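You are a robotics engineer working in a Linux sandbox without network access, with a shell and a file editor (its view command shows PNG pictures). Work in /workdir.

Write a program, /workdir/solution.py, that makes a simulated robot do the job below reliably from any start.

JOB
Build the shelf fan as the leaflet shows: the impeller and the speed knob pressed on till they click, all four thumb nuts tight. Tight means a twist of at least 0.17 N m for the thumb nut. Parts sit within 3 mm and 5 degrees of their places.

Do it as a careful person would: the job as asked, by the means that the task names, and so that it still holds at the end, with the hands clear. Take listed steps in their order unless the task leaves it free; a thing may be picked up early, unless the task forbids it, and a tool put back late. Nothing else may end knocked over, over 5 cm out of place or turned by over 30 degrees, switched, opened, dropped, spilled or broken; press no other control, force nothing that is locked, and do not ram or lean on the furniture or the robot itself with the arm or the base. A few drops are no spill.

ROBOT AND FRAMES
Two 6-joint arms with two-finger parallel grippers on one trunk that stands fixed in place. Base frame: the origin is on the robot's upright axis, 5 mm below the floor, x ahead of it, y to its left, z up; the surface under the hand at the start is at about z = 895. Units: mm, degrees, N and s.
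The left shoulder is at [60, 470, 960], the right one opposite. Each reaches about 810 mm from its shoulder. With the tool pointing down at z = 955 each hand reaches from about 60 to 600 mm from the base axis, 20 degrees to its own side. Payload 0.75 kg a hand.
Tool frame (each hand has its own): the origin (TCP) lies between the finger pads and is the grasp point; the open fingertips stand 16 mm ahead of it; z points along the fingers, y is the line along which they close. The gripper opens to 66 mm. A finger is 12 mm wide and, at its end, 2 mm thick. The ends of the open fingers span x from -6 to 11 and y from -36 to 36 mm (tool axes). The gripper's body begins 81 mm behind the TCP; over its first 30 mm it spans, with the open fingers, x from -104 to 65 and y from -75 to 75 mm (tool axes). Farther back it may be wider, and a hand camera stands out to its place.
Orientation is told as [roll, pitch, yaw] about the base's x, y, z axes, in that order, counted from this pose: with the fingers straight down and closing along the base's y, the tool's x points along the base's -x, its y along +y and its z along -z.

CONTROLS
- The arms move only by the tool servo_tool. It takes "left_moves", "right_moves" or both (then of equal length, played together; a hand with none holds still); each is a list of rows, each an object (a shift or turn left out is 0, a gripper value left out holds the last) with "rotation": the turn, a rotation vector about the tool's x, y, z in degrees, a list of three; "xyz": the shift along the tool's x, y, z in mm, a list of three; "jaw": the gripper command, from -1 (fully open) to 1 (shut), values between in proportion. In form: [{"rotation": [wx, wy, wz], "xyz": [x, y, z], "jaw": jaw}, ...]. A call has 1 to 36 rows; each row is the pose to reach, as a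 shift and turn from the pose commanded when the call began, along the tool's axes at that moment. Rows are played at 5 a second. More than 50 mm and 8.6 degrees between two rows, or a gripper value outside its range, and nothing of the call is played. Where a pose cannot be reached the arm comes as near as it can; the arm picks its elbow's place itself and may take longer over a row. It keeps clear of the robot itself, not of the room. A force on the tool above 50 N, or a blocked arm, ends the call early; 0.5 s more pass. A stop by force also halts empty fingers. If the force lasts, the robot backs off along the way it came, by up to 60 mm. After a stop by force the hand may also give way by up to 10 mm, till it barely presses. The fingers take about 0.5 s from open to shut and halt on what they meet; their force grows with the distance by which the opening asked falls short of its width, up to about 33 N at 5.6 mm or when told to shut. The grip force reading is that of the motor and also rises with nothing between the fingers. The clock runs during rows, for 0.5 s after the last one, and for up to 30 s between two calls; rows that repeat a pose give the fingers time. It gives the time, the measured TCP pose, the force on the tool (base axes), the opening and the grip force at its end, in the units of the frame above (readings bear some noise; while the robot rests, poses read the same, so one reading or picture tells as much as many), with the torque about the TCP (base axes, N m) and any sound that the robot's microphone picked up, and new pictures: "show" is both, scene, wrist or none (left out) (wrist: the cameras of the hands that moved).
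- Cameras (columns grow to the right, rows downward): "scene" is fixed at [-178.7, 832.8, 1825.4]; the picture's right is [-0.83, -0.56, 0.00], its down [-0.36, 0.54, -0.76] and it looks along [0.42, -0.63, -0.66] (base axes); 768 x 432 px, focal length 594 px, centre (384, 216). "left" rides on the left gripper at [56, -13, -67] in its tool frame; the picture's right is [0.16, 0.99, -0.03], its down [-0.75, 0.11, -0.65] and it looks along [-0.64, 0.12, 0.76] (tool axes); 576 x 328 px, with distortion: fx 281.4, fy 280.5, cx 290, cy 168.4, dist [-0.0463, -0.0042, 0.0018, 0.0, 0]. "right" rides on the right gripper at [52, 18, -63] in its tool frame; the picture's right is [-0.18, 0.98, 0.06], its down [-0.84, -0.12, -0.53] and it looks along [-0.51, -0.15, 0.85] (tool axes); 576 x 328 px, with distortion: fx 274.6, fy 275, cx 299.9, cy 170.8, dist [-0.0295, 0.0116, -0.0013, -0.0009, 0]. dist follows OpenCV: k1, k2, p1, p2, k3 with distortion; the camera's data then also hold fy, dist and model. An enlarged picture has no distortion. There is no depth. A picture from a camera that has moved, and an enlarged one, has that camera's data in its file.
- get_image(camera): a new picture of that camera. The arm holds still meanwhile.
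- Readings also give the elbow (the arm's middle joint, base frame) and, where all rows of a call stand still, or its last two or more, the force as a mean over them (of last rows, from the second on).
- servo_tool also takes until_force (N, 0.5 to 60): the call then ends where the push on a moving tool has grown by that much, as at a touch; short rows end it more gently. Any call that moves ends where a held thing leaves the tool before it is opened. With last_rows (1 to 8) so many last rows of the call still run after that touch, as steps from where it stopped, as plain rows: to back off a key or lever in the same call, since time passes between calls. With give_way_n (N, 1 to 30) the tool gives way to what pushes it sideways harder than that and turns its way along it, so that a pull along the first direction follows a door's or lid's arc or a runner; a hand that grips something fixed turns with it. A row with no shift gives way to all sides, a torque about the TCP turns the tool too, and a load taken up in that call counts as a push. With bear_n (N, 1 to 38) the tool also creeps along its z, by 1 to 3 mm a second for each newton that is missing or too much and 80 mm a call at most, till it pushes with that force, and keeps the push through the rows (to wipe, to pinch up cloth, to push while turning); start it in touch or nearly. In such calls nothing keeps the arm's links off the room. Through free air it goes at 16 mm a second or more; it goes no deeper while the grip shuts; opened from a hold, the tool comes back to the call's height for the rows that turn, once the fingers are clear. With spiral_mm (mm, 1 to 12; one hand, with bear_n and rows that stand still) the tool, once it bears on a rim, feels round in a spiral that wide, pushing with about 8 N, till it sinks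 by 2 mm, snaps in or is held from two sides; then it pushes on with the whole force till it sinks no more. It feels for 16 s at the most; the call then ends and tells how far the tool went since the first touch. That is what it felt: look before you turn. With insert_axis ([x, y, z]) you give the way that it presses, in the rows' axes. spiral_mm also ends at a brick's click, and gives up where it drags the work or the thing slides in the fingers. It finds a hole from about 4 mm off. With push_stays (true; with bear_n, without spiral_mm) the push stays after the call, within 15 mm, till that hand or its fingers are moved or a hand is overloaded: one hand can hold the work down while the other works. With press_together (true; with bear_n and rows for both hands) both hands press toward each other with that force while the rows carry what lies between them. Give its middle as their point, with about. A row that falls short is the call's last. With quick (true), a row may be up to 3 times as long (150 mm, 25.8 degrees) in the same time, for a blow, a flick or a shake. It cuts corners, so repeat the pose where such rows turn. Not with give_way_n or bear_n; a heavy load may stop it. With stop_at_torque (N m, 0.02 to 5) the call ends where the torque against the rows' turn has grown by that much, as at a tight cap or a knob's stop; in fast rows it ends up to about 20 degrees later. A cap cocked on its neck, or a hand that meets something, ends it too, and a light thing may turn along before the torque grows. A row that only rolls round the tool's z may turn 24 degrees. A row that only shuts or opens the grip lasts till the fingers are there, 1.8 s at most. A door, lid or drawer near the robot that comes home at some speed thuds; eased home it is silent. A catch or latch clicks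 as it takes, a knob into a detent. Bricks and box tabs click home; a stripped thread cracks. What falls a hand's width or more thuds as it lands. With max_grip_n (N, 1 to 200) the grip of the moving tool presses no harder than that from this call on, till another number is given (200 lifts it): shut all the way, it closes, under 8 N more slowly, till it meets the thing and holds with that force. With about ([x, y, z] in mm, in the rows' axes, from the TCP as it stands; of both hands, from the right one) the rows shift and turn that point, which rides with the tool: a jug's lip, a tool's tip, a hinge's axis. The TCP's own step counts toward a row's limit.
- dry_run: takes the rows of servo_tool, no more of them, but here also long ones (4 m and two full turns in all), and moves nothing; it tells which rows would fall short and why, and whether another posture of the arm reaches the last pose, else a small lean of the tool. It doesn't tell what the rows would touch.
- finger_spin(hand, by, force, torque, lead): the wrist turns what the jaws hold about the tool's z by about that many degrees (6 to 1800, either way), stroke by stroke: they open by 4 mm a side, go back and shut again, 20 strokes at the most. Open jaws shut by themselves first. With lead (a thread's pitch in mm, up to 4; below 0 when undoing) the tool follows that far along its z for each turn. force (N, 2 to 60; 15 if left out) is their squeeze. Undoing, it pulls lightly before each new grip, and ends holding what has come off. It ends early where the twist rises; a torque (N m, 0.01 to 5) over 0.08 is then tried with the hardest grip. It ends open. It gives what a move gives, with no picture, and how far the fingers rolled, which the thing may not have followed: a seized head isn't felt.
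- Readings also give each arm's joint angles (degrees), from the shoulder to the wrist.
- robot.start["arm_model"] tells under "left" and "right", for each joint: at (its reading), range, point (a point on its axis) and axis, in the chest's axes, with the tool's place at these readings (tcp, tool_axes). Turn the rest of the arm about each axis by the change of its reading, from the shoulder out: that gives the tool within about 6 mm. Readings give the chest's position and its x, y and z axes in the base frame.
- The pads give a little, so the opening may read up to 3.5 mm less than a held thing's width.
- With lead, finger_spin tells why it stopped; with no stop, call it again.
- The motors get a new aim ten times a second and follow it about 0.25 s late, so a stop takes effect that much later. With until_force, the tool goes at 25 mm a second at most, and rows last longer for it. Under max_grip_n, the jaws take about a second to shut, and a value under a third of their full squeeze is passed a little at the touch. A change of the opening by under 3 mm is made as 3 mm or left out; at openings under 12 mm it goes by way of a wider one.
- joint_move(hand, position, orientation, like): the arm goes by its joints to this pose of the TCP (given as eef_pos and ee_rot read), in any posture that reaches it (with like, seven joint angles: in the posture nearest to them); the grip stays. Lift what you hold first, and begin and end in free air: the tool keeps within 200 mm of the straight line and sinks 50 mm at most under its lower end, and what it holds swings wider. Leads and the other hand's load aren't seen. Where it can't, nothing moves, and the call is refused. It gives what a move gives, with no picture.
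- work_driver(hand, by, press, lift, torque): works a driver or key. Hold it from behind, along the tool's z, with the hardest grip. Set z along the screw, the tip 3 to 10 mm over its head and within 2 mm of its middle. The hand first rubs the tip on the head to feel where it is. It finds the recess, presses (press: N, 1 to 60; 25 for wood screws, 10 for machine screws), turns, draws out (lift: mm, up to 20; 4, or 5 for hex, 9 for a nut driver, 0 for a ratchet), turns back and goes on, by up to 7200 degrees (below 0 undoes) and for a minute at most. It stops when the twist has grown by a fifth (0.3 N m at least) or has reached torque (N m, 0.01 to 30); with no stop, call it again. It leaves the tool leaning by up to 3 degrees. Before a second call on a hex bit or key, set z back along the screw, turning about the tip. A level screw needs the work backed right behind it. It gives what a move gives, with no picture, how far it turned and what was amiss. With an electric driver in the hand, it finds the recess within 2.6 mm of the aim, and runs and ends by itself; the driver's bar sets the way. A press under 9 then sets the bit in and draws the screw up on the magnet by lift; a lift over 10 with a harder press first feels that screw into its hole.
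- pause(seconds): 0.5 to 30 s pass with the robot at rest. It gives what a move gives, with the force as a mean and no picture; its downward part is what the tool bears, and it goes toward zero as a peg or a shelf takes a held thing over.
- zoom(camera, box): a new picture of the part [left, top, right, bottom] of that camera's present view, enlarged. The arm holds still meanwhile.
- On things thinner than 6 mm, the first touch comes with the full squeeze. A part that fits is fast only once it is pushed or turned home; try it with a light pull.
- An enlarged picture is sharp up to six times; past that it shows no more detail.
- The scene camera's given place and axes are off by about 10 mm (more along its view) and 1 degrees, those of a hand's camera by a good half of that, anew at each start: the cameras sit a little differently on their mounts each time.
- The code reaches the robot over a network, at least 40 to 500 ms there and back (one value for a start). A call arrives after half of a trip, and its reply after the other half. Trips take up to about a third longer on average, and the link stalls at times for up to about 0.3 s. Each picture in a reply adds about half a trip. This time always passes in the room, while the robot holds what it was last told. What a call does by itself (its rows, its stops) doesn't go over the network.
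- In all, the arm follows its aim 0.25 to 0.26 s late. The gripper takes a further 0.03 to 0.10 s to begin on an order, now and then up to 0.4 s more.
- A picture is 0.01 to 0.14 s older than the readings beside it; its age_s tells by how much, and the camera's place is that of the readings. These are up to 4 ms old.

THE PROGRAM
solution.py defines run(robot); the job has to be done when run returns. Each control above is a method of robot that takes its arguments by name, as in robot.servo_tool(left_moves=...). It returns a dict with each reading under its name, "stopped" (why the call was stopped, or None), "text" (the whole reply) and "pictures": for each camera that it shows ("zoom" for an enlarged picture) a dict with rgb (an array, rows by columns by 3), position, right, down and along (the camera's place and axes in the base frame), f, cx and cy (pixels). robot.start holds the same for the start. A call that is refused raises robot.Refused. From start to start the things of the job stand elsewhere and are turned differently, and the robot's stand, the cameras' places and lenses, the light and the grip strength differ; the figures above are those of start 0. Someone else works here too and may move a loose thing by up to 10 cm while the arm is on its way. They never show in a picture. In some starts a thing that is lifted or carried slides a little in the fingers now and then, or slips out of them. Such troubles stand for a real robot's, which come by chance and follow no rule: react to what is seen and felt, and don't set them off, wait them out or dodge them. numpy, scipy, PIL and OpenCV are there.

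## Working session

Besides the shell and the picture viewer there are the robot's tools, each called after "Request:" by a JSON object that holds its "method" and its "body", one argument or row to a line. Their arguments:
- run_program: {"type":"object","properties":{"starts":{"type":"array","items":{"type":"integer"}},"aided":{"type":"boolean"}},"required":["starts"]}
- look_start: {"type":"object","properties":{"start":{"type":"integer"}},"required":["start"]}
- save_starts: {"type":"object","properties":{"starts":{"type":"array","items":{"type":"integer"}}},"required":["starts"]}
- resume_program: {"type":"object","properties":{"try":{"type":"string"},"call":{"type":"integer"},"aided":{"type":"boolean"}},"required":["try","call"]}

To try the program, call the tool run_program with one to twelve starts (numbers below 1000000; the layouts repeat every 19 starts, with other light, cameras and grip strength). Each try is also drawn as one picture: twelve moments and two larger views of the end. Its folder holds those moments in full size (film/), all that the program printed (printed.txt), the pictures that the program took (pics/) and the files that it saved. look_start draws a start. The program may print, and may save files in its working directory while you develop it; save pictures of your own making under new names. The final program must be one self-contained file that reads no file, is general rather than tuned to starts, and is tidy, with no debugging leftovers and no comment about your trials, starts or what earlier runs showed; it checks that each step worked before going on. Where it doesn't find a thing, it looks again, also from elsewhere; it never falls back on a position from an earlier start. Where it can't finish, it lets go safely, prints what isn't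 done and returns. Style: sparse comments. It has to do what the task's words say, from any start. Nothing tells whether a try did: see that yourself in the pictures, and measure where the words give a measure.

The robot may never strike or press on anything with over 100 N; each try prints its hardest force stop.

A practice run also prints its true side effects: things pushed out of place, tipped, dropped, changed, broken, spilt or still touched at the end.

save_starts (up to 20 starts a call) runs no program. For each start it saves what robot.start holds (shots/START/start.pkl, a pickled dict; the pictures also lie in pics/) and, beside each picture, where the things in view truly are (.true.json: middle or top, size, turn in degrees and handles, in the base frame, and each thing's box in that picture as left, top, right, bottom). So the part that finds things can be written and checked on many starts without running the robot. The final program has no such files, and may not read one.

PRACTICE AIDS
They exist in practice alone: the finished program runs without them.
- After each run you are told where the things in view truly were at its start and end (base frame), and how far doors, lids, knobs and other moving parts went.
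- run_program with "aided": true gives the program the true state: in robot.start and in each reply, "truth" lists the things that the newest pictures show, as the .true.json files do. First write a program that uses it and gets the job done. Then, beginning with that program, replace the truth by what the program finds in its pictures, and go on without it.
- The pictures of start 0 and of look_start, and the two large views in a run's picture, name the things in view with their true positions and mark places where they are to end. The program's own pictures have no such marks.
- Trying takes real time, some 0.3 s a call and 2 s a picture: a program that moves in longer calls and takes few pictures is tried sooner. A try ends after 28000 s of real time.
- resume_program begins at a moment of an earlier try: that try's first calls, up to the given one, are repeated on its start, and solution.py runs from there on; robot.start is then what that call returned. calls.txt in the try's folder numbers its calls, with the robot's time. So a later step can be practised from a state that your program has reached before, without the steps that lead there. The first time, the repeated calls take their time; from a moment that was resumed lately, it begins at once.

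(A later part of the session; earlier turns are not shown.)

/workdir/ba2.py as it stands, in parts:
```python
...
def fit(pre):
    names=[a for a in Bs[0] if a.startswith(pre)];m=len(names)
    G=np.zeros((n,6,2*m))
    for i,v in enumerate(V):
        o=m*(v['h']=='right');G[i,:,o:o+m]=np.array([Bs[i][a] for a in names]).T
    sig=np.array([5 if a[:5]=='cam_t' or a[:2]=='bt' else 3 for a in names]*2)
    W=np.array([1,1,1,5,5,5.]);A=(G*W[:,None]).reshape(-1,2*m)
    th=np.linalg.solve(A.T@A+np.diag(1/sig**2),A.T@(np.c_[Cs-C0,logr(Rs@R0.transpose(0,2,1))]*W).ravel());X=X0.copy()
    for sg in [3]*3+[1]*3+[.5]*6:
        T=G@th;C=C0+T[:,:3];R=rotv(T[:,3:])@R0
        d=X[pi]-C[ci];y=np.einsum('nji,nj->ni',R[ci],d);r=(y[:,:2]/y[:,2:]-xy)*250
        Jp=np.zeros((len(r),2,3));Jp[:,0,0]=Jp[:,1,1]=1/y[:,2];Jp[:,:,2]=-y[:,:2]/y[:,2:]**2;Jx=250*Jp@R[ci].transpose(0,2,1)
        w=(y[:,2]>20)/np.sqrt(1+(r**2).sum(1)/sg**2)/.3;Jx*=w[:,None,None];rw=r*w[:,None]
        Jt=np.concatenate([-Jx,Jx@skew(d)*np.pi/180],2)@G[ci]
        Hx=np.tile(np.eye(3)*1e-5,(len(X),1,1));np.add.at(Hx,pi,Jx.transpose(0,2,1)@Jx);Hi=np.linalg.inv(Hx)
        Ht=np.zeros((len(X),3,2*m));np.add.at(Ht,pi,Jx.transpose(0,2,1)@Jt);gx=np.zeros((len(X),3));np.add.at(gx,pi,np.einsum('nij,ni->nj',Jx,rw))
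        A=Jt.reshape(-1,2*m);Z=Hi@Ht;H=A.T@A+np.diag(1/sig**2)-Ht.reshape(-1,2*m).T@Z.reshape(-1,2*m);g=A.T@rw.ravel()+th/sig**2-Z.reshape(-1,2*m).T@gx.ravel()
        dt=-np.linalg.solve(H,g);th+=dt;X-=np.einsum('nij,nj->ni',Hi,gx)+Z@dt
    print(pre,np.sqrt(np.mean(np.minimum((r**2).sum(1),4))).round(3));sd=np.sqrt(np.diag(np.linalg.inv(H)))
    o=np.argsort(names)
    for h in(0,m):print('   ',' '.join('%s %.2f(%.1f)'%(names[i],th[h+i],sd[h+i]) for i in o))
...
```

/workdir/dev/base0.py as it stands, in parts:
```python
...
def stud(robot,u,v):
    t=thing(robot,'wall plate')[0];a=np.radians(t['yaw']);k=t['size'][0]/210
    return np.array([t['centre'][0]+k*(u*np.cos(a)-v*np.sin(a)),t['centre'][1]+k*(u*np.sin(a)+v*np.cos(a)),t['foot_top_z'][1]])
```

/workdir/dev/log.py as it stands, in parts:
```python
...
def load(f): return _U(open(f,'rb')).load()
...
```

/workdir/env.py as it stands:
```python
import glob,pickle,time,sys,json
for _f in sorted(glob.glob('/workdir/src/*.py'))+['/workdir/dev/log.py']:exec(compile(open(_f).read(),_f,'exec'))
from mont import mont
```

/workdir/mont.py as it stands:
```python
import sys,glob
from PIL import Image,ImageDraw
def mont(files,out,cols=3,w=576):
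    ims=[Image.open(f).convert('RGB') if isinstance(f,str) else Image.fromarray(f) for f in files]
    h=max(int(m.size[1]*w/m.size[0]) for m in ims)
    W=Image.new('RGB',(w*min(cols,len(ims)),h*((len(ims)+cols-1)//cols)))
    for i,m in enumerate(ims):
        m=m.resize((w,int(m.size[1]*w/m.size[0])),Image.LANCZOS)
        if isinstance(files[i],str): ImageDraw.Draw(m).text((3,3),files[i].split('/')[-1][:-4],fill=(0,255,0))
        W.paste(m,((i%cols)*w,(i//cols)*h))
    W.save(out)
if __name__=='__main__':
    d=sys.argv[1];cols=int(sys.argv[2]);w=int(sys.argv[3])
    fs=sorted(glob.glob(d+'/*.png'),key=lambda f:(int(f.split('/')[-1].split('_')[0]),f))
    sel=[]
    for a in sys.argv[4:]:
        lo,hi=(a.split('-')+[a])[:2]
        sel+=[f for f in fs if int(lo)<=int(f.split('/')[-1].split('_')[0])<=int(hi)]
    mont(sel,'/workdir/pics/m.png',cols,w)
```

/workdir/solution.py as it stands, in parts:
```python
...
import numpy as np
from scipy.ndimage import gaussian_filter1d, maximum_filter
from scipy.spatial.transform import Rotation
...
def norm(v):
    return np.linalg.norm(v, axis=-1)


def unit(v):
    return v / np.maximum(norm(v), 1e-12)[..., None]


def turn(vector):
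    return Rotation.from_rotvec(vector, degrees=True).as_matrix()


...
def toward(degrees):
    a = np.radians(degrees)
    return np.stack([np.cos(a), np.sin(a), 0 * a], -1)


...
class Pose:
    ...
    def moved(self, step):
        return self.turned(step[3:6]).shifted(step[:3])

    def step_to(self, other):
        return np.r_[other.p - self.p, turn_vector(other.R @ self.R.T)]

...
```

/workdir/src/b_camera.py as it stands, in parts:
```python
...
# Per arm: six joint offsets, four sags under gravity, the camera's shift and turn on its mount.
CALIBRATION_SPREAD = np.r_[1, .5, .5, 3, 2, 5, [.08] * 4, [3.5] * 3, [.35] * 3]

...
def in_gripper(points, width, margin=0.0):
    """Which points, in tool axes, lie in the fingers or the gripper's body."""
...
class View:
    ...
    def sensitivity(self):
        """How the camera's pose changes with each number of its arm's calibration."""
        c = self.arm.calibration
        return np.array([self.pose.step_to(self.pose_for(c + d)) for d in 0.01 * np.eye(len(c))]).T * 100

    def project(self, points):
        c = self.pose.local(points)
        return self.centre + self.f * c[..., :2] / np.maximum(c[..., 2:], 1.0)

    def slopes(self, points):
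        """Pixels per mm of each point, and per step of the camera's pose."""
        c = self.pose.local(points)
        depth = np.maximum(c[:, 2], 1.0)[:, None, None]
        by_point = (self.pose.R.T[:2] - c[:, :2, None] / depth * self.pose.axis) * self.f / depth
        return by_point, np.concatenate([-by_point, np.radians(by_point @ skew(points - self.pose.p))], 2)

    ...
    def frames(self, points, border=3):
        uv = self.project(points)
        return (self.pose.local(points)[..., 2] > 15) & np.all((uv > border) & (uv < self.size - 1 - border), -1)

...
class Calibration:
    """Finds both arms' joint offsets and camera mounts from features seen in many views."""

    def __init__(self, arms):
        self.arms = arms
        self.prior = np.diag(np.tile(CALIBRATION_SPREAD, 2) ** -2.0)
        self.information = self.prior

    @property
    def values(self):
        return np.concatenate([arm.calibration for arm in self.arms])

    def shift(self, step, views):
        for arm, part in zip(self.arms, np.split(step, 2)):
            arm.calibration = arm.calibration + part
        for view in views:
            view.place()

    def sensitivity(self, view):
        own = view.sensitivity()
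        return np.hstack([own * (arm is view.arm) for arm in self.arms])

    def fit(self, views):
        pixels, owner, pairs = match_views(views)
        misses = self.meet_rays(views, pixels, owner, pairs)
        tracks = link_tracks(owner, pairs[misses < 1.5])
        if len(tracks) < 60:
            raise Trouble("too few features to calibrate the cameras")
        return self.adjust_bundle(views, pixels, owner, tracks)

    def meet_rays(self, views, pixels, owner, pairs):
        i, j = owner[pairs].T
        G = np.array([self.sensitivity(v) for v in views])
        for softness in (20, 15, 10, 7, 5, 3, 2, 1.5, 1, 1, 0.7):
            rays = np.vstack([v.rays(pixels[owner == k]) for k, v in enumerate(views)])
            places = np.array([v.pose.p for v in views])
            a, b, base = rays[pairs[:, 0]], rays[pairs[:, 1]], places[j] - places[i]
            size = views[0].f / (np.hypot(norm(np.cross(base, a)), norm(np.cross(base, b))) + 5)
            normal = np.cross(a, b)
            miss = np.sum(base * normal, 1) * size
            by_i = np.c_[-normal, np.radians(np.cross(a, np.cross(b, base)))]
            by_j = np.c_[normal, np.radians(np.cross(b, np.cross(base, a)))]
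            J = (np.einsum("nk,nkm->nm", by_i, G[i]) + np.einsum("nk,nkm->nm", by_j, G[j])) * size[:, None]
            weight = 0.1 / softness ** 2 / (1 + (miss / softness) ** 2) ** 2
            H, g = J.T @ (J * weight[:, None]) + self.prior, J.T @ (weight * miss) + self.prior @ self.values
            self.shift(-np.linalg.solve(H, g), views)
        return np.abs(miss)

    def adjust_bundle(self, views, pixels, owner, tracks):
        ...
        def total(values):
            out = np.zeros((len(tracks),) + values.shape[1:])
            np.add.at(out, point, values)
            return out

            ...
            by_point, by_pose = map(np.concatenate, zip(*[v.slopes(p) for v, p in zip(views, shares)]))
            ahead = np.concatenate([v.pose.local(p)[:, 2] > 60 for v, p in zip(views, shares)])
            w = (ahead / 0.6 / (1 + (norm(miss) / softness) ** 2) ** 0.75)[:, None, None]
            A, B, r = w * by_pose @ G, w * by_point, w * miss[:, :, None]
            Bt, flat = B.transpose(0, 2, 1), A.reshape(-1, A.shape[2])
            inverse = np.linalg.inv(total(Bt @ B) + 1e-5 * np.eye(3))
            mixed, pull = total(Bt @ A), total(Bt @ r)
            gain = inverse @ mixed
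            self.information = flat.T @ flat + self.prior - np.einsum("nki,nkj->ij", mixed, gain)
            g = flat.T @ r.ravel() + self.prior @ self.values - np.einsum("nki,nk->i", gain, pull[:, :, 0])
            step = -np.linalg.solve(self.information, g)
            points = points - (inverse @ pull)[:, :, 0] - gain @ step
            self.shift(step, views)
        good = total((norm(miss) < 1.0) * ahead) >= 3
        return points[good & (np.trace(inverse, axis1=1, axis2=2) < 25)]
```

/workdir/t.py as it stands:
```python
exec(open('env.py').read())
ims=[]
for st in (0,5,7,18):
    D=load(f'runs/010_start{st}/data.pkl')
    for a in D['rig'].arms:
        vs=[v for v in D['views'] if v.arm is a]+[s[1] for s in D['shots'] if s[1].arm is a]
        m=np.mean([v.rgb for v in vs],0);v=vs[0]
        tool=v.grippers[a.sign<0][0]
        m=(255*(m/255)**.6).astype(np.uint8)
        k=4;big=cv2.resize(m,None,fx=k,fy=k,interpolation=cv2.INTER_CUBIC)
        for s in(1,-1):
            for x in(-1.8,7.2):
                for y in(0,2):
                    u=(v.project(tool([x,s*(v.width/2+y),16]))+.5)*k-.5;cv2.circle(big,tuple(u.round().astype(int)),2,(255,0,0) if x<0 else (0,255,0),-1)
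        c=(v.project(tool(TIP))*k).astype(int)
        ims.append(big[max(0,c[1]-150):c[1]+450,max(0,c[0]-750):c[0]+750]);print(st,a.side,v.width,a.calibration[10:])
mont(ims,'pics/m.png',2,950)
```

View /workdir/pics/m.png

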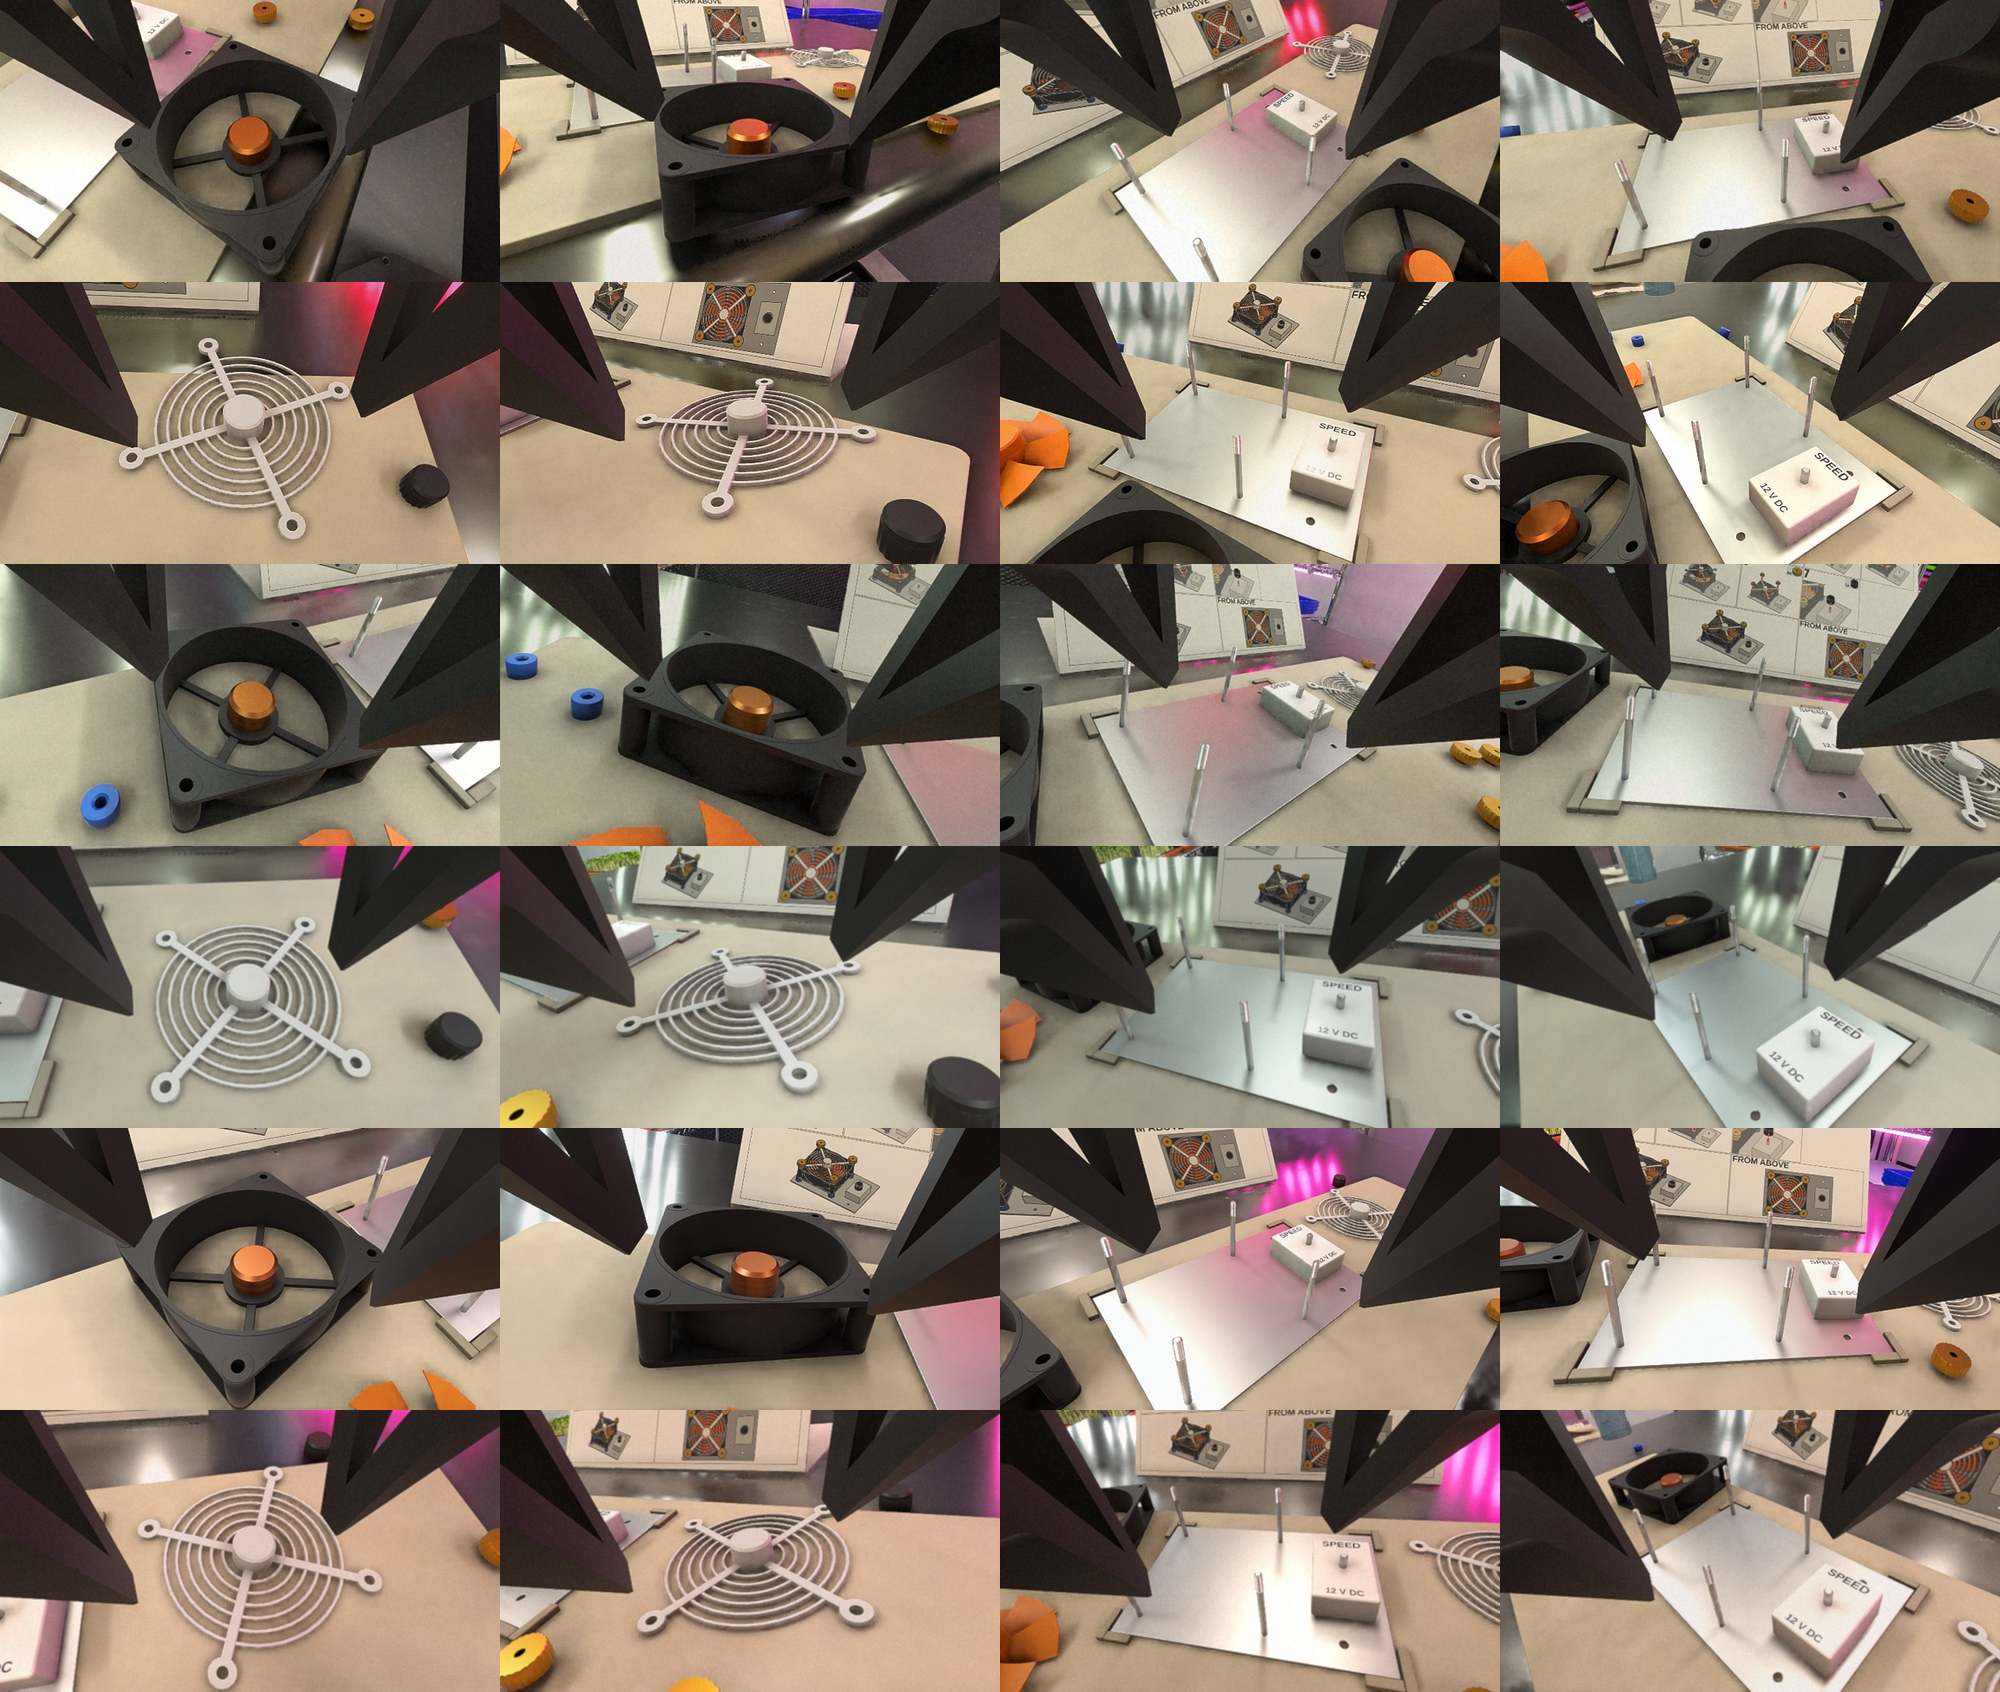

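```bash
cd /workdir && rm pics/m.png; sed -i 's/grippers\[a.sign<0\]/grippers[int(a.sign<0)]/' t.py && python3 t.py
```

```text
0 left 65.9 [-7.2  -1.61 -4.12 -0.13 -0.13  0.01]
0 right 65.9 [-3.1  -1.05 -2.63 -0.02  0.06  0.05]
5 left 66.0 [ 2.34  0.32 -7.89  0.3  -0.29 -0.28]
5 right 66.0 [ 6.04 -0.93 -4.6   0.16  0.27  0.14]
7 left 66.1 [ 1.62 -5.16 -9.34  0.12  0.2   0.1 ]
7 right 66.1 [  7.73   3.57 -13.82   0.     0.38   0.21]
18 left 65.9 [-3.17 -1.77  2.96  0.04  0.22  0.19]
18 right 65.9 [ 0.99 -1.59 -7.51 -0.4  -0.3  -0.18]
```

View /workdir/pics/m.png

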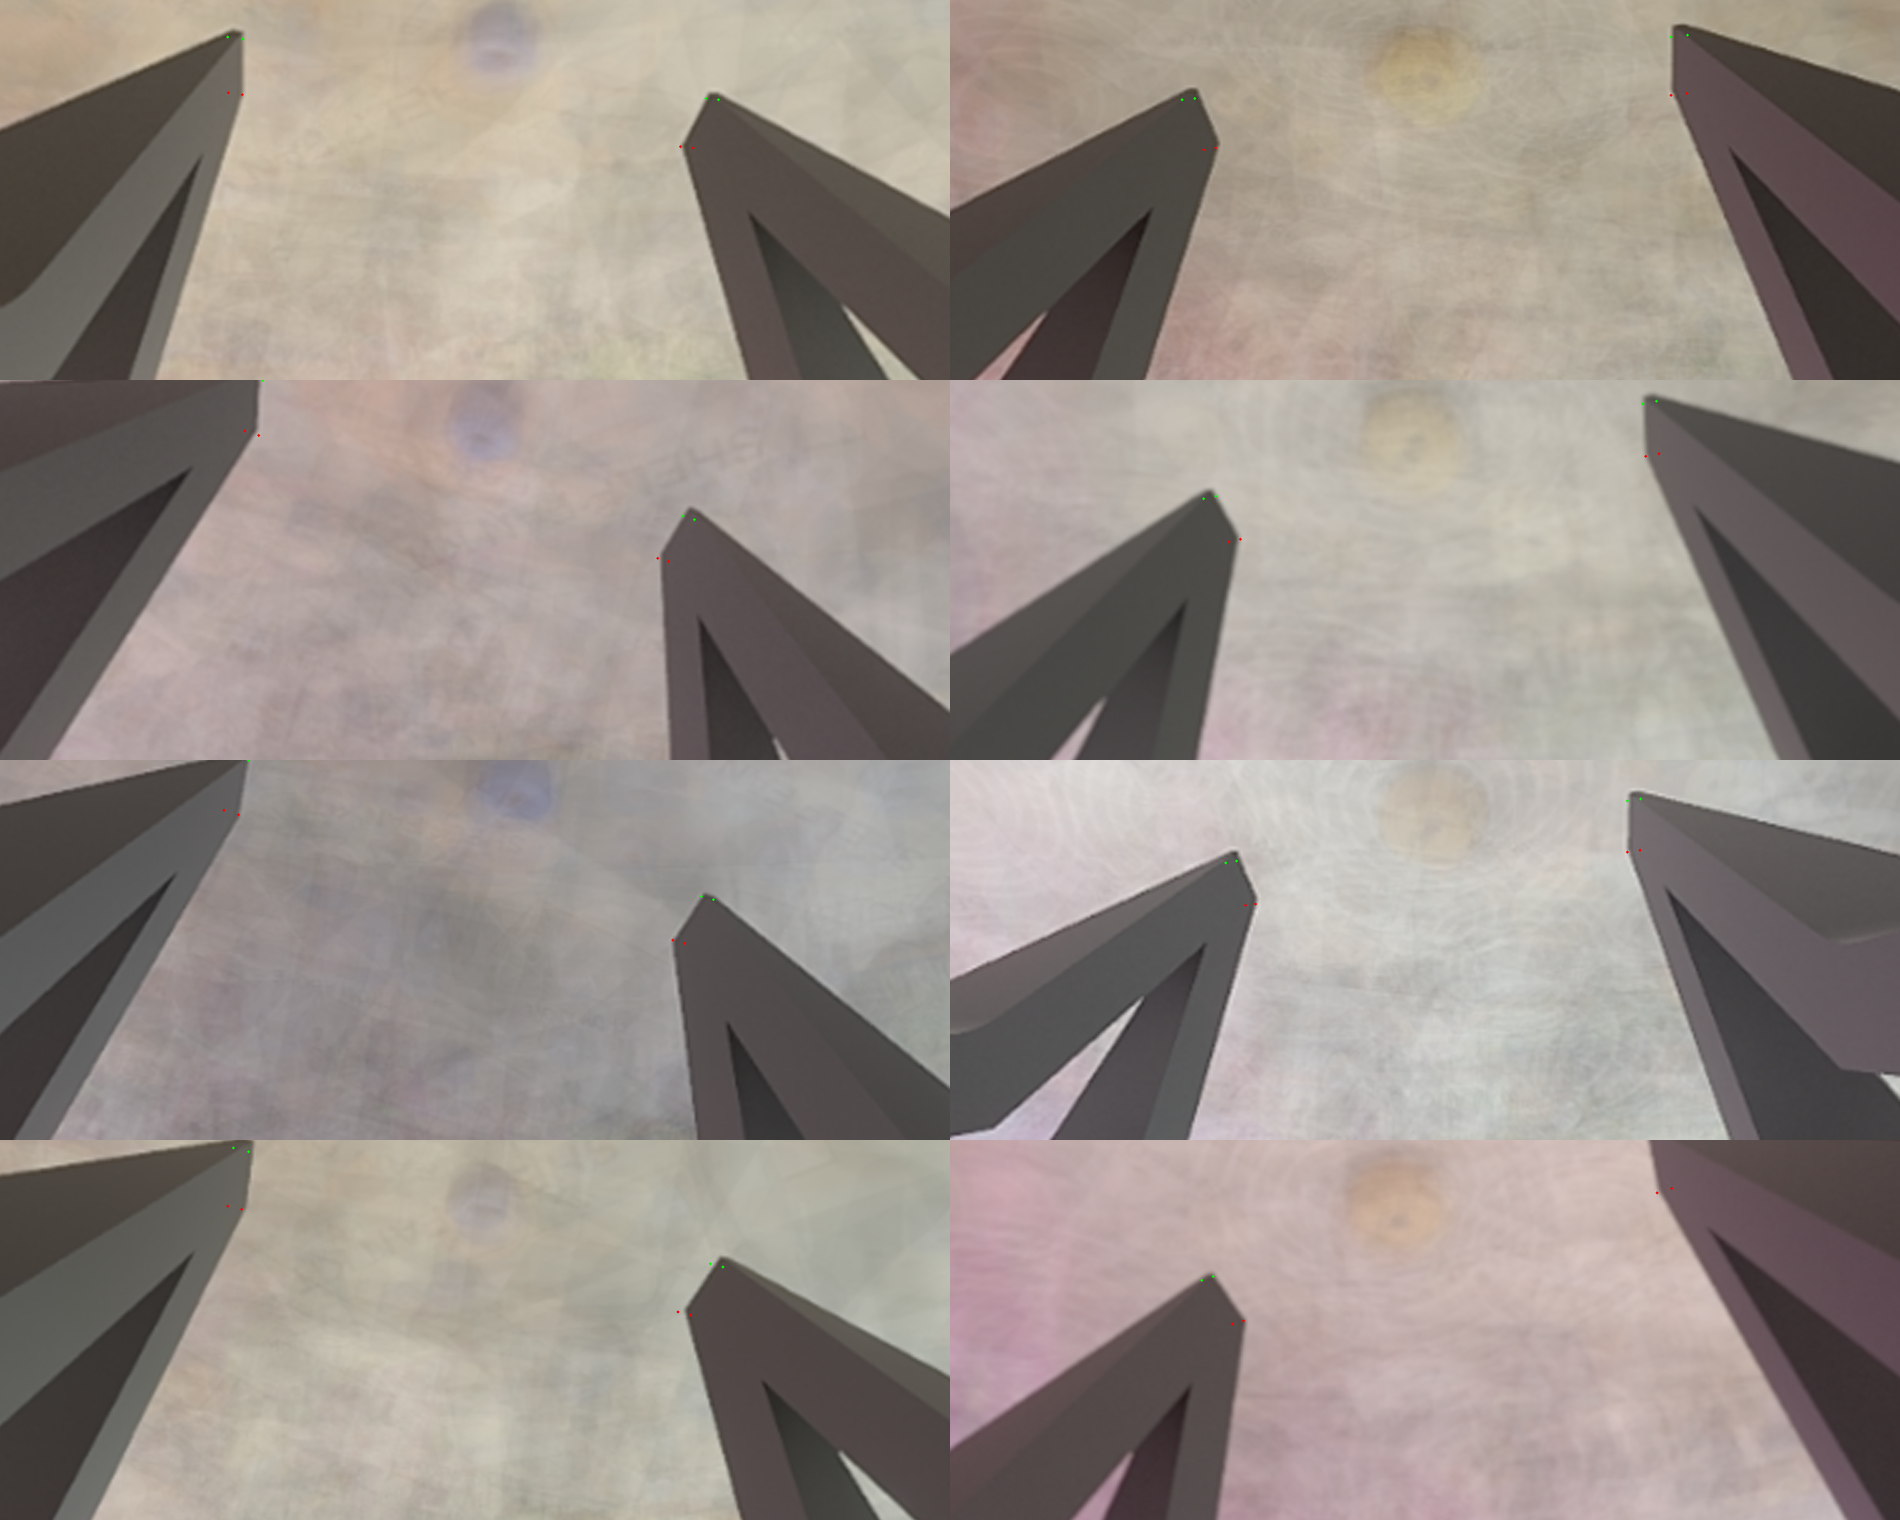

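```bash
cd /workdir && cat > src/d_fit.py <<'E'


# ---------------------------------------------------------------- fitting shapes to pictures

class Shape:
    """A part at full size: samples of its edges, and the solids that can hide them."""

    def __init__(self, name):
        self.name, self.solids, self.edges = name, [], np.zeros((0, 8))

    def edge(self, points, tangents, girth):
        for flank in {girth, -girth}:
            extra = np.tile([flank, len(points) ** -0.5], (len(points), 1))
            self.edges = np.vstack([self.edges, np.c_[points, tangents + 0 * points, extra]])

    def line(self, a, b, girth=0.0):
        a, b = np.array(a, float), np.array(b, float)
        n = int(3.1 * np.sqrt(norm(b - a)) + 0.5)
        self.edge(a + (b - a) * (np.arange(n)[:, None] + 0.5) / n, unit(b - a), girth)

    def ring(self, radius, z, at=(0, 0), girth=0.0):
        out = toward(np.linspace(0, 360, int(11.1 * np.sqrt(radius)), endpoint=False))
        self.edge(np.r_[at, z] + radius * out, np.cross(Z, out), girth)

    def outline(self, half, z, corner, at=(0, 0)):
        (x, y), middle = half, np.r_[at, z]
        for side in (1, -1):
            self.line(middle + [corner - x, side * y, 0], middle + [x - corner, side * y, 0])
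            self.line(middle + [side * x, corner - y, 0], middle + [side * x, y - corner, 0])

    def solid(self, half, low, high, at=(0, 0), corner=0.0, bore=-9.0):
        self.solids.append((np.array(at, float), np.array(half) - corner, corner, bore, low, high))

    def post(self, radius, low, high, at=(0, 0), bore=-9.0):
        self.solid((radius, radius), low, high, at, radius, bore)
        self.line(np.r_[at, low], np.r_[at, high], radius)

    def distance(self, points):
        x, y, z = np.moveaxis(points, -1, 0)
        nearest = np.full(x.shape, np.inf)
        for at, half, corner, bore, low, high in self.solids:
            u, v = np.abs(x - at[0]), np.abs(y - at[1])
            side = np.sqrt(np.maximum(u - half[0], 0) ** 2 + np.maximum(v - half[1], 0) ** 2) - corner
            side = np.maximum(side, bore - np.sqrt(u * u + v * v))
            nearest = np.minimum(nearest, np.maximum(side, np.maximum(low - z, z - high)))
        return nearest

    @property
    def radius(self):
        return max(norm(np.abs(at) + half) + corner for at, half, corner, *_ in self.solids)

    @property
    def height(self):
        return max(solid[-1] for solid in self.solids)


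class Part:
    def __init__(self, shape, pose, scale=1.0):
        self.shape, self.pose, self.scale = shape, pose, scale

    def at(self, points):
        return self.pose(np.array(points, float) * self.scale)

    @property
    def middle(self):
        return self.at(Z * self.shape.height / 2)

    def contains(self, points, margin):
        inside = np.zeros(points.shape[:-1], bool)
        if self.shape.solids:
            local = self.pose.local(points) / self.scale
            near = ((local[..., 2] < self.shape.height + margin)
                    & (np.abs(local[..., :2]).max(-1) < self.shape.radius + margin))
            inside[near] = self.shape.distance(local[near]) < margin
        return inside

    def visible_edges(self, view, others):
        """Points, directions and numbers of the edge samples that the view should show."""
        edges = self.shape.edges
        points, tangents, flank = self.at(edges[:, :3]), edges[:, 3:6] @ self.pose.R.T, edges[:, 6:7] * self.scale
        side = np.cross(tangents, view.pose.p - points)
        sine = flank / np.maximum(norm(side)[:, None], 1e-6)
        side = unit(side)
        points = points + flank * (side * np.sqrt(np.maximum(1 - sine ** 2, 0)) + np.cross(side, tangents) * sine)
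        index = np.flatnonzero(view.frames(points) & (np.abs(sine[:, 0]) < 0.8))
        back = view.pose.p - points[index]
        sight = points[index, None] + unit(back)[:, None] * np.geomspace(2.7, 170, 44)[:, None] - 2 * unit(back)[:, None]
        hidden = self.contains(sight, -0.25).any(1)
        for other in others:
            if other is not self and norm(other.pose.p - self.pose.p) < other.shape.radius + self.shape.radius + 90:
                hidden |= other.contains(sight, 0.3).any(1)
        if self.shape.solids:
            sight = points[index, None] + back[:, None] * np.linspace(0, 0.85, 70)[:, None]
            for tool, width in view.grippers:
                hidden |= in_gripper(tool.local(sight), width, 0.8).any(1)
        index = index[~hidden]
        return points[index], tangents[index], index


class Sighting:
    """The edges that a picture shows near a part's edges; their offsets are in mm."""

    def __init__(self, view, part, others, reach):
        points, tangents, index = part.visible_edges(view, others)
        self.weights = part.shape.edges[index, 7]
        if not len(index):
            return
        by_point, by_pose = view.slopes(points)
        along = unit(np.einsum("nij,nj->ni", by_point, tangents))
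        normal = along[:, ::-1] * [-1, 1]
        self.pixel = 1 / norm(np.einsum("ni,nij->nj", normal, by_point))
        self.by_view = np.einsum("ni,nij->nj", normal * self.pixel[:, None], by_pose)
        by_shift, arm = -self.by_view[:, :3], points - part.pose.p
        self.by_part = np.c_[by_shift, np.radians(np.cross(arm, by_shift)), np.sum(arm * by_shift, 1) / part.scale]

        n = int(np.clip(reach / np.median(self.pixel), 2, 90)) + 4
        grid = (view.project(points)[:, None, None] + np.arange(-n, n + 1)[:, None] * normal[:, None, None]
                + np.arange(-2, 3)[:, None, None] * along[:, None, None]).astype(np.float32)
        strip = cv2.remap(view.rgb.astype(np.float32), grid.reshape(-1, 2 * n + 1, 2), None, cv2.INTER_LINEAR,
                          borderMode=cv2.BORDER_REPLICATE).reshape(len(index), 5, -1, 3)
        across = norm(gaussian_filter1d(strip.mean(1), 0.9, axis=1, order=1))
        askew = norm(gaussian_filter1d(strip[:, 3:].sum(1) - strip[:, :2].sum(1), 0.9, axis=1)) / 6
        before, peak, after = across[:, :-2], across[:, 1:-1], across[:, 2:]
        clear = np.maximum(peak - 1.5 * askew[:, 1:-1] - 0.7, 0) * ((peak > before) & (peak >= after))
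        place = np.arange(1 - n, n) + np.clip((after - before) / (4 * peak - 2 * before - 2 * after + 1e-6), -.5, .5)
        best = np.argsort(-clear, axis=1)[:, :int(np.clip(n // 2, 3, 10))]
        self.offsets = np.take_along_axis(place, best, 1) * self.pixel[:, None]
        self.strengths = np.take_along_axis(clear / (clear + 4), best, 1)
        self.index, self.points = index, points

    def match(self, expected, tolerance):
        """For each sample: how well an edge fits the expected offset, and by how much it differs."""
        gaps = self.offsets - expected[..., None]
        likely = self.strengths * np.exp(-0.5 * (gaps / np.hypot(tolerance, 0.7 * self.pixel)[:, None]) ** 2)
        return likely.max(-1), (likely ** 2 * gaps).sum(-1) / ((likely ** 2).sum(-1) + 1e-12)

    def scores(self, steps, tolerance):
        """How well the edges would fit after each of many steps of the part."""
        cell = tolerance / 2
        n = int(np.abs(self.offsets).max() / cell) + 5
        table = self.match(cell * np.arange(-n, n + 1)[:, None], tolerance)[0] * self.weights
        cells = np.clip(np.round(steps @ self.by_part.T / cell).astype(int) + n, 0, 2 * n)
        return np.take_along_axis(table, cells, 0).sum(1)


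def freedom(shift=0.0, lift=0.0, tilt=0.0, yaw=0.0, scale=0.0):
    """How far a part may be from its supposed place: one column for each way it can differ."""
    spread = np.array([shift, shift, lift, tilt, tilt, yaw, scale])
    return np.diag(spread)[:, spread > 0]


class Fit:
    """Moves parts until their edges lie on those of the pictures."""

    VIEW_SPREAD = np.array([0.15] * 3 + [0.04] * 3)

    def __init__(self, parts, free, views, others=(), calibration=None):
        self.parts, self.views, self.others, self.calibration = parts, views, others, calibration
        self.free = free.reshape(len(parts), 7, -1)
        self.start = [(part.pose, part.scale) for part in parts]
        self.state = np.zeros(free.shape[1])
        self.wobble = np.zeros((len(views), 6))
        self.quality = self.evidence = 0.0

    def move(self, step):
        self.state = self.state + step
        for part, (pose, scale), change in zip(self.parts, self.start, self.free @ self.state):
            part.pose, part.scale = pose.moved(change), scale + change[6]

    def sightings(self, view, reach):
        found = [(Sighting(view, part, self.others, reach), free) for part, free in zip(self.parts, self.free)]
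        return [(s, free) for s, free in found if len(s.weights)]

    def search(self, reach):
        """Tries many random steps, narrowing down from the given reach in mm."""
        random = np.random.default_rng(1)
        for share in (1.0, 0.45, 0.2):
            steps = share * random.normal(size=(1500, len(self.state))) * np.linspace(0, 1.3, 1500)[:, None] ** 0.5
            score = -0.15 * norm(self.state + steps) ** 2
            for view in self.views:
                for sighting, free in self.sightings(view, reach * share + 1):
                    score = score + sighting.scores(steps @ free.T, max(0.3, 0.12 * reach * share))
            self.move(steps[score.argmax()])
        return self

    def refine(self, tolerances=(0.8, 0.4, 0.2)):
        k, calibration = len(self.state), self.calibration
        for tolerance in tolerances:
            blocks = []
            for view in self.views:
                G = calibration.sensitivity(view) if calibration else np.zeros((6, 0))
                blocks.append([(s, np.c_[s.by_part @ free, s.by_view @ G, s.by_view * self.VIEW_SPREAD])
                               for s, free in self.sightings(view, 1.2 + 2 * tolerance)])
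            prior, pull = np.eye(k), -self.state
            if calibration:
                prior = block_diag(prior, calibration.prior)
                pull = np.r_[pull, calibration.pull]
            step = np.zeros(len(pull))
            for _ in range(6):
                step = step + self.solve(blocks, tolerance, step, prior, pull - prior @ step)
            self.move(step[:k])
            if calibration:
                calibration.shift(step[k:], self.views)
        return self

    def solve(self, blocks, tolerance, step, H, g):
        n, answers, sums = len(step), [], np.zeros(2)
        for block, wobble in zip(blocks, self.wobble):
            A, b = np.diag(np.r_[np.zeros(n), np.ones(6)]), np.r_[np.zeros(n), -wobble]
            for sighting, J in block:
                fits, gaps = sighting.match(J @ np.r_[step, wobble], tolerance)
                weights = sighting.weights * fits / (fits + 0.25) / (0.1 ** 2 + (0.4 * sighting.pixel) ** 2)
                A, b = A + J.T @ (J * weights[:, None]), b + J.T @ (weights * gaps)
                sums += [sighting.weights @ fits, sighting.weights.sum()]
            answers.append(np.linalg.solve(A[n:, n:], np.c_[A[n:, :n], b[n:]]))
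            H, g = H + A[:n, :n] - A[:n, n:] @ answers[-1][:, :n], g + b[:n] - A[:n, n:] @ answers[-1][:, n]
        change = np.linalg.solve(H, g)
        self.wobble += [answer @ np.r_[-change, 1] for answer in answers]
        self.information, self.evidence, self.quality = H, sums[0], sums[0] / (sums[1] + 1)
        return change
E
python3 - <<'E'
import re
p='/workdir/src/a_core.py';s=open(p).read()
s=s.replace("from scipy.ndimage","from scipy.linalg import block_diag\nfrom scipy.ndimage");open(p,'w').write(s)
p='/workdir/src/b_camera.py';s=open(p).read()
s=s.replace("[3.5] * 3, [.35] * 3]","4, 4, 7, [.35] * 3]")
s=s.replace("""        self.information = self.prior

""","""        self.expected = np.zeros(len(self.prior))

""")
s=s.replace("""    def shift(self, step, views):""","""    @property
    def pull(self):
        return self.prior @ (self.expected - self.values)

    def keep(self, information):
        \"\"\"Makes the present values, known this well, the starting point of later fits.\"\"\"
        self.prior, self.expected = information, self.values

    def shift(self, step, views):""")
s=s.replace("J.T @ (weight * miss) + self.prior @ self.values","J.T @ (weight * miss) - self.pull").replace("r.ravel() + self.prior @ self.values -","r.ravel() - self.pull -")
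s=s.replace("self.information = flat.T","information = flat.T").replace("np.linalg.solve(self.information, g)","np.linalg.solve(information, g)")
s=s.replace("        good = total((norm","        self.keep(information)\n        good = total((norm")
open(p,'w').write(s)
E
cat > dev/shapes.py <<'E'
DIM={}
def d(n,v): return DIM.setdefault(n,float(v))
CORNERS=np.array([(1,1),(1,-1),(-1,1),(-1,-1)])
def mk(name):
    s=Shape(name);D=lambda n,v:d(name+'.'+n,v)
    if name=='spacer':
        s.post(D('r',9),D('z0',.4),D('z1',11.6),bore=4.2);s.ring(D('r',9),D('z0',.4));s.ring(D('rt',8.9),D('zt',11.9));s.ring(D('rc',4.2),D('zc',12));s.ring(D('rb',3),D('zb',10.8))
    if name=='nut':
        s.post(D('r',12.3),D('z0',4),D('z1',15),bore=2.5);s.ring(D('r0',12.2),D('z0',4));s.ring(D('rt',12.2),D('z1',15));s.ring(D('rb',2.5),D('zb',15))
    if name=='knob':
        s.post(D('r',11.3),0,D('z1',16));s.ring(D('r0',11),D('z0',0));s.ring(D('r1',11.3),D('z1',16));s.ring(D('rt',10),D('zt',17.5))
    if name=='impeller':
        s.post(D('r',18),22,D('z1',29));s.ring(D('r1',18),D('z1',29));s.ring(D('rt',17),D('zt',30));s.solid((54,54),0,20,corner=54)
    if name=='guard':
        s.post(D('r',11),4,D('z1',16.5));s.ring(D('r1',11),D('z1',16.5));s.ring(D('rt',10),D('zt',17.5))
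        for i in range(6):s.ring(D('w%d'%i,17.5+7*i),D('zw',1.5),girth=D('g',1))
        for c in CORNERS:
            e=c*D('e',52.5);s.ring(D('re',8),D('ze',3.5),e);s.ring(D('re0',8),D('ze0',0),e);s.ring(D('rh',3.5),D('zh',3.5),e);s.solid((7.8,7.8),0,3.3,e,7.8,3.8)
            o=np.r_[c,0]/2**.5;n=np.cross(Z,o)
            for k in(1,-1):s.line(o*14+k*n*D('sw',2.5)+Z*D('zs',3.5),o*64+k*n*D('sw',2.5)+Z*D('zs',3.5))
    if name=='frame':
        h=D('h',60);zt=D('zt',37.6)
        s.outline((h,h),zt,7);s.outline((D('h0',60),)*2,D('z0',.3),7);s.ring(D('ri',57),D('zi',37.6));s.ring(D('ri0',57),D('zi0',.3))
        s.solid((59.8,59.8),0.5,37.4,corner=6,bore=57.3)
        s.post(D('rm',14),6,D('zm',22));s.ring(D('rm1',14),D('zm',22));s.ring(D('rmt',12),D('zmt',24));s.ring(D('rm0',14),D('zm0',6))
        for c in CORNERS:s.ring(D('rh',3.3),D('zh',38),c*D('e',52.5))
        for a in range(0,360,90):
            o=toward(a);n=np.cross(Z,o)
            for k in(1,-1):s.line(o*23+k*n*D('sw',2.5)+Z*D('zs',3),o*54+k*n*D('sw',2.5)+Z*D('zs',3))
    if name=='plate':
        t=D('t',3);s.outline((D('hx',105),D('hy',70)),t,22);s.solid((104.7,69.7),0,t,corner=1)
        b=(D('bx',75),0);hb=(D('bhx',22.5),D('bhy',34.5));s.outline(hb,D('bz',24),3,b);s.outline((D('bhx0',22.5),D('bhy0',34.5)),D('bz0',3),3,b);s.solid(np.array(hb)-.3,3,23.5,b,2)
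        sh=(D('sx',75),D('sy',0));s.post(D('sr',3),25,D('sz',35),sh);s.ring(D('srt',2.7),D('sz',35),sh)
        for k in(1,-1):s.ring(D('hr',3),D('hz',3),(D('holex',75),k*D('holey',52.5)))
        for c in CORNERS:
            e=c*52.5+[D('fx',-35),0];s.post(D('r',2.5),4,D('zs',66),e);s.ring(D('rs',2.3),D('zs',66),e)
    return s
def draw(view,parts,k=1,others=None):
    im=cv2.resize(view.rgb,None,fx=k,fy=k,interpolation=cv2.INTER_CUBIC)
    for p in parts:
        P=p.visible_edges(view,parts if others is None else others)[0]
        for u in ((view.project(P)+.5)*k-.5):cv2.circle(im,tuple((u*8).round().astype(int)),6,(0,255,0),-1,cv2.LINE_AA,3)
    return np.ascontiguousarray(im[::-1,::-1])
E
cat > t.py <<'E'
exec(open('env.py').read());exec(open('dev/shapes.py').read())
S={n:mk(n) for n in 'spacer nut knob impeller guard frame plate'.split()}
st=int(sys.argv[1])
D=load(f'runs/010_start{st}/data.pkl');rig=D['rig']
for a in rig.arms:a.calibration*=0
V=D['views']+[s[1] for s in D['shots']];Zs=[s[2] for s in D['shots']]
for v in V:v.place()
cal=Calibration(rig.arms);t=time.time();print(len(cal.fit(V)),time.time()-t);print(cal.values.reshape(2,-1))
for v in Zs:v.place()
sc=[t['size'][0]/761 for t in D['T'] if t['name'].endswith('board')][0];print(sc)
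parts=[]
for t in D['T']:
    n=t['name'].split()[-1]
    if n in S and not t['tilt']:parts.append(Part(S[n],Pose(t['centre'][:2]+t['foot_top_z'][:1],turn(Z*t['yaw'])),sc));parts[-1].t=t
ims=[]
for p in parts:
    vs=[s[2] for s in D['shots'] if s[0] is p.t];t=time.time();p0=p.pose
    if not vs:continue
    f=Fit([p],freedom(2,1.5,0,1),vs,parts).search(5).refine()
    print(p.shape.name,p0.step_to(p.pose),round(f.quality,2),round(f.evidence,1),round(time.time()-t,2),np.abs(f.wobble).max())
    if p.shape.name not in [q.shape.name for q in parts[:parts.index(p)]]:ims+=[draw(v,[p],2,parts) for v in vs[-2:]]
mont(ims[:12],'pics/m.png',3,660)
E
python3 t.py 7
```

```text
448 4.487772703170776
[[  0.53   0.27  -0.1   -3.26   2.14   1.76  -0.     0.07   0.13   0.04   1.51  -5.67  -9.42   0.14   0.18   0.12]
 [  0.23   0.23   0.47   0.81  -0.83  -0.4   -0.14   0.03   0.    -0.1    7.53   3.93 -14.46   0.01   0.39   0.23]]
0.9986859395532195
frame [-3.88  6.68 -2.02  0.    0.    0.43] 0.4 69.7 0.29 1.212251522750711
guard [ 2.87  1.67 -1.62  0.    0.    0.32] 0.27 104.7 0.48 1.1756608962005508
spacer [ 1.25 -3.1  -0.78  0.    0.    0.  ] 0.11 5.5 0.06 0.5385591629931208
spacer [ 0.96  2.42 -3.38  0.    0.    0.  ] 0.11 5.2 0.06 0.4695997795906283
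spacer [1.29 2.01 1.03 0.   0.   0.  ] 0.08 4.2 0.07 0.7987958567065572
spacer [-2.07  6.28  0.28  0.    0.    0.  ] 0.19 9.2 0.07 2.4301812407905903
impeller [-4.28  4.52 -1.18  0.    0.    0.  ] 0.24 9.3 0.05 0.9390531318627502
nut [-1.44  3.18 -1.89  0.    0.    0.  ] 0.56 22.5 0.06 0.480962764809842
nut [-1.45  3.79 -1.53  0.    0.    0.  ] 0.58 23.6 0.05 0.7201946145812865
nut [ 0.43  3.11 -2.    0.    0.   -0.  ] 0.57 23.0 0.05 0.8480472478689894
nut [-0.06  3.82 -2.2   0.    0.   -0.  ] 0.59 23.9 0.06 0.6491475657838003
knob [-0.61  3.9  -2.76  0.    0.   -0.  ] 0.57 25.1 0.07 0.3925231447153348
plate [-1.81  5.67 -3.56  0.    0.    0.34] 0.42 181.4 0.53 2.494512247369673
```

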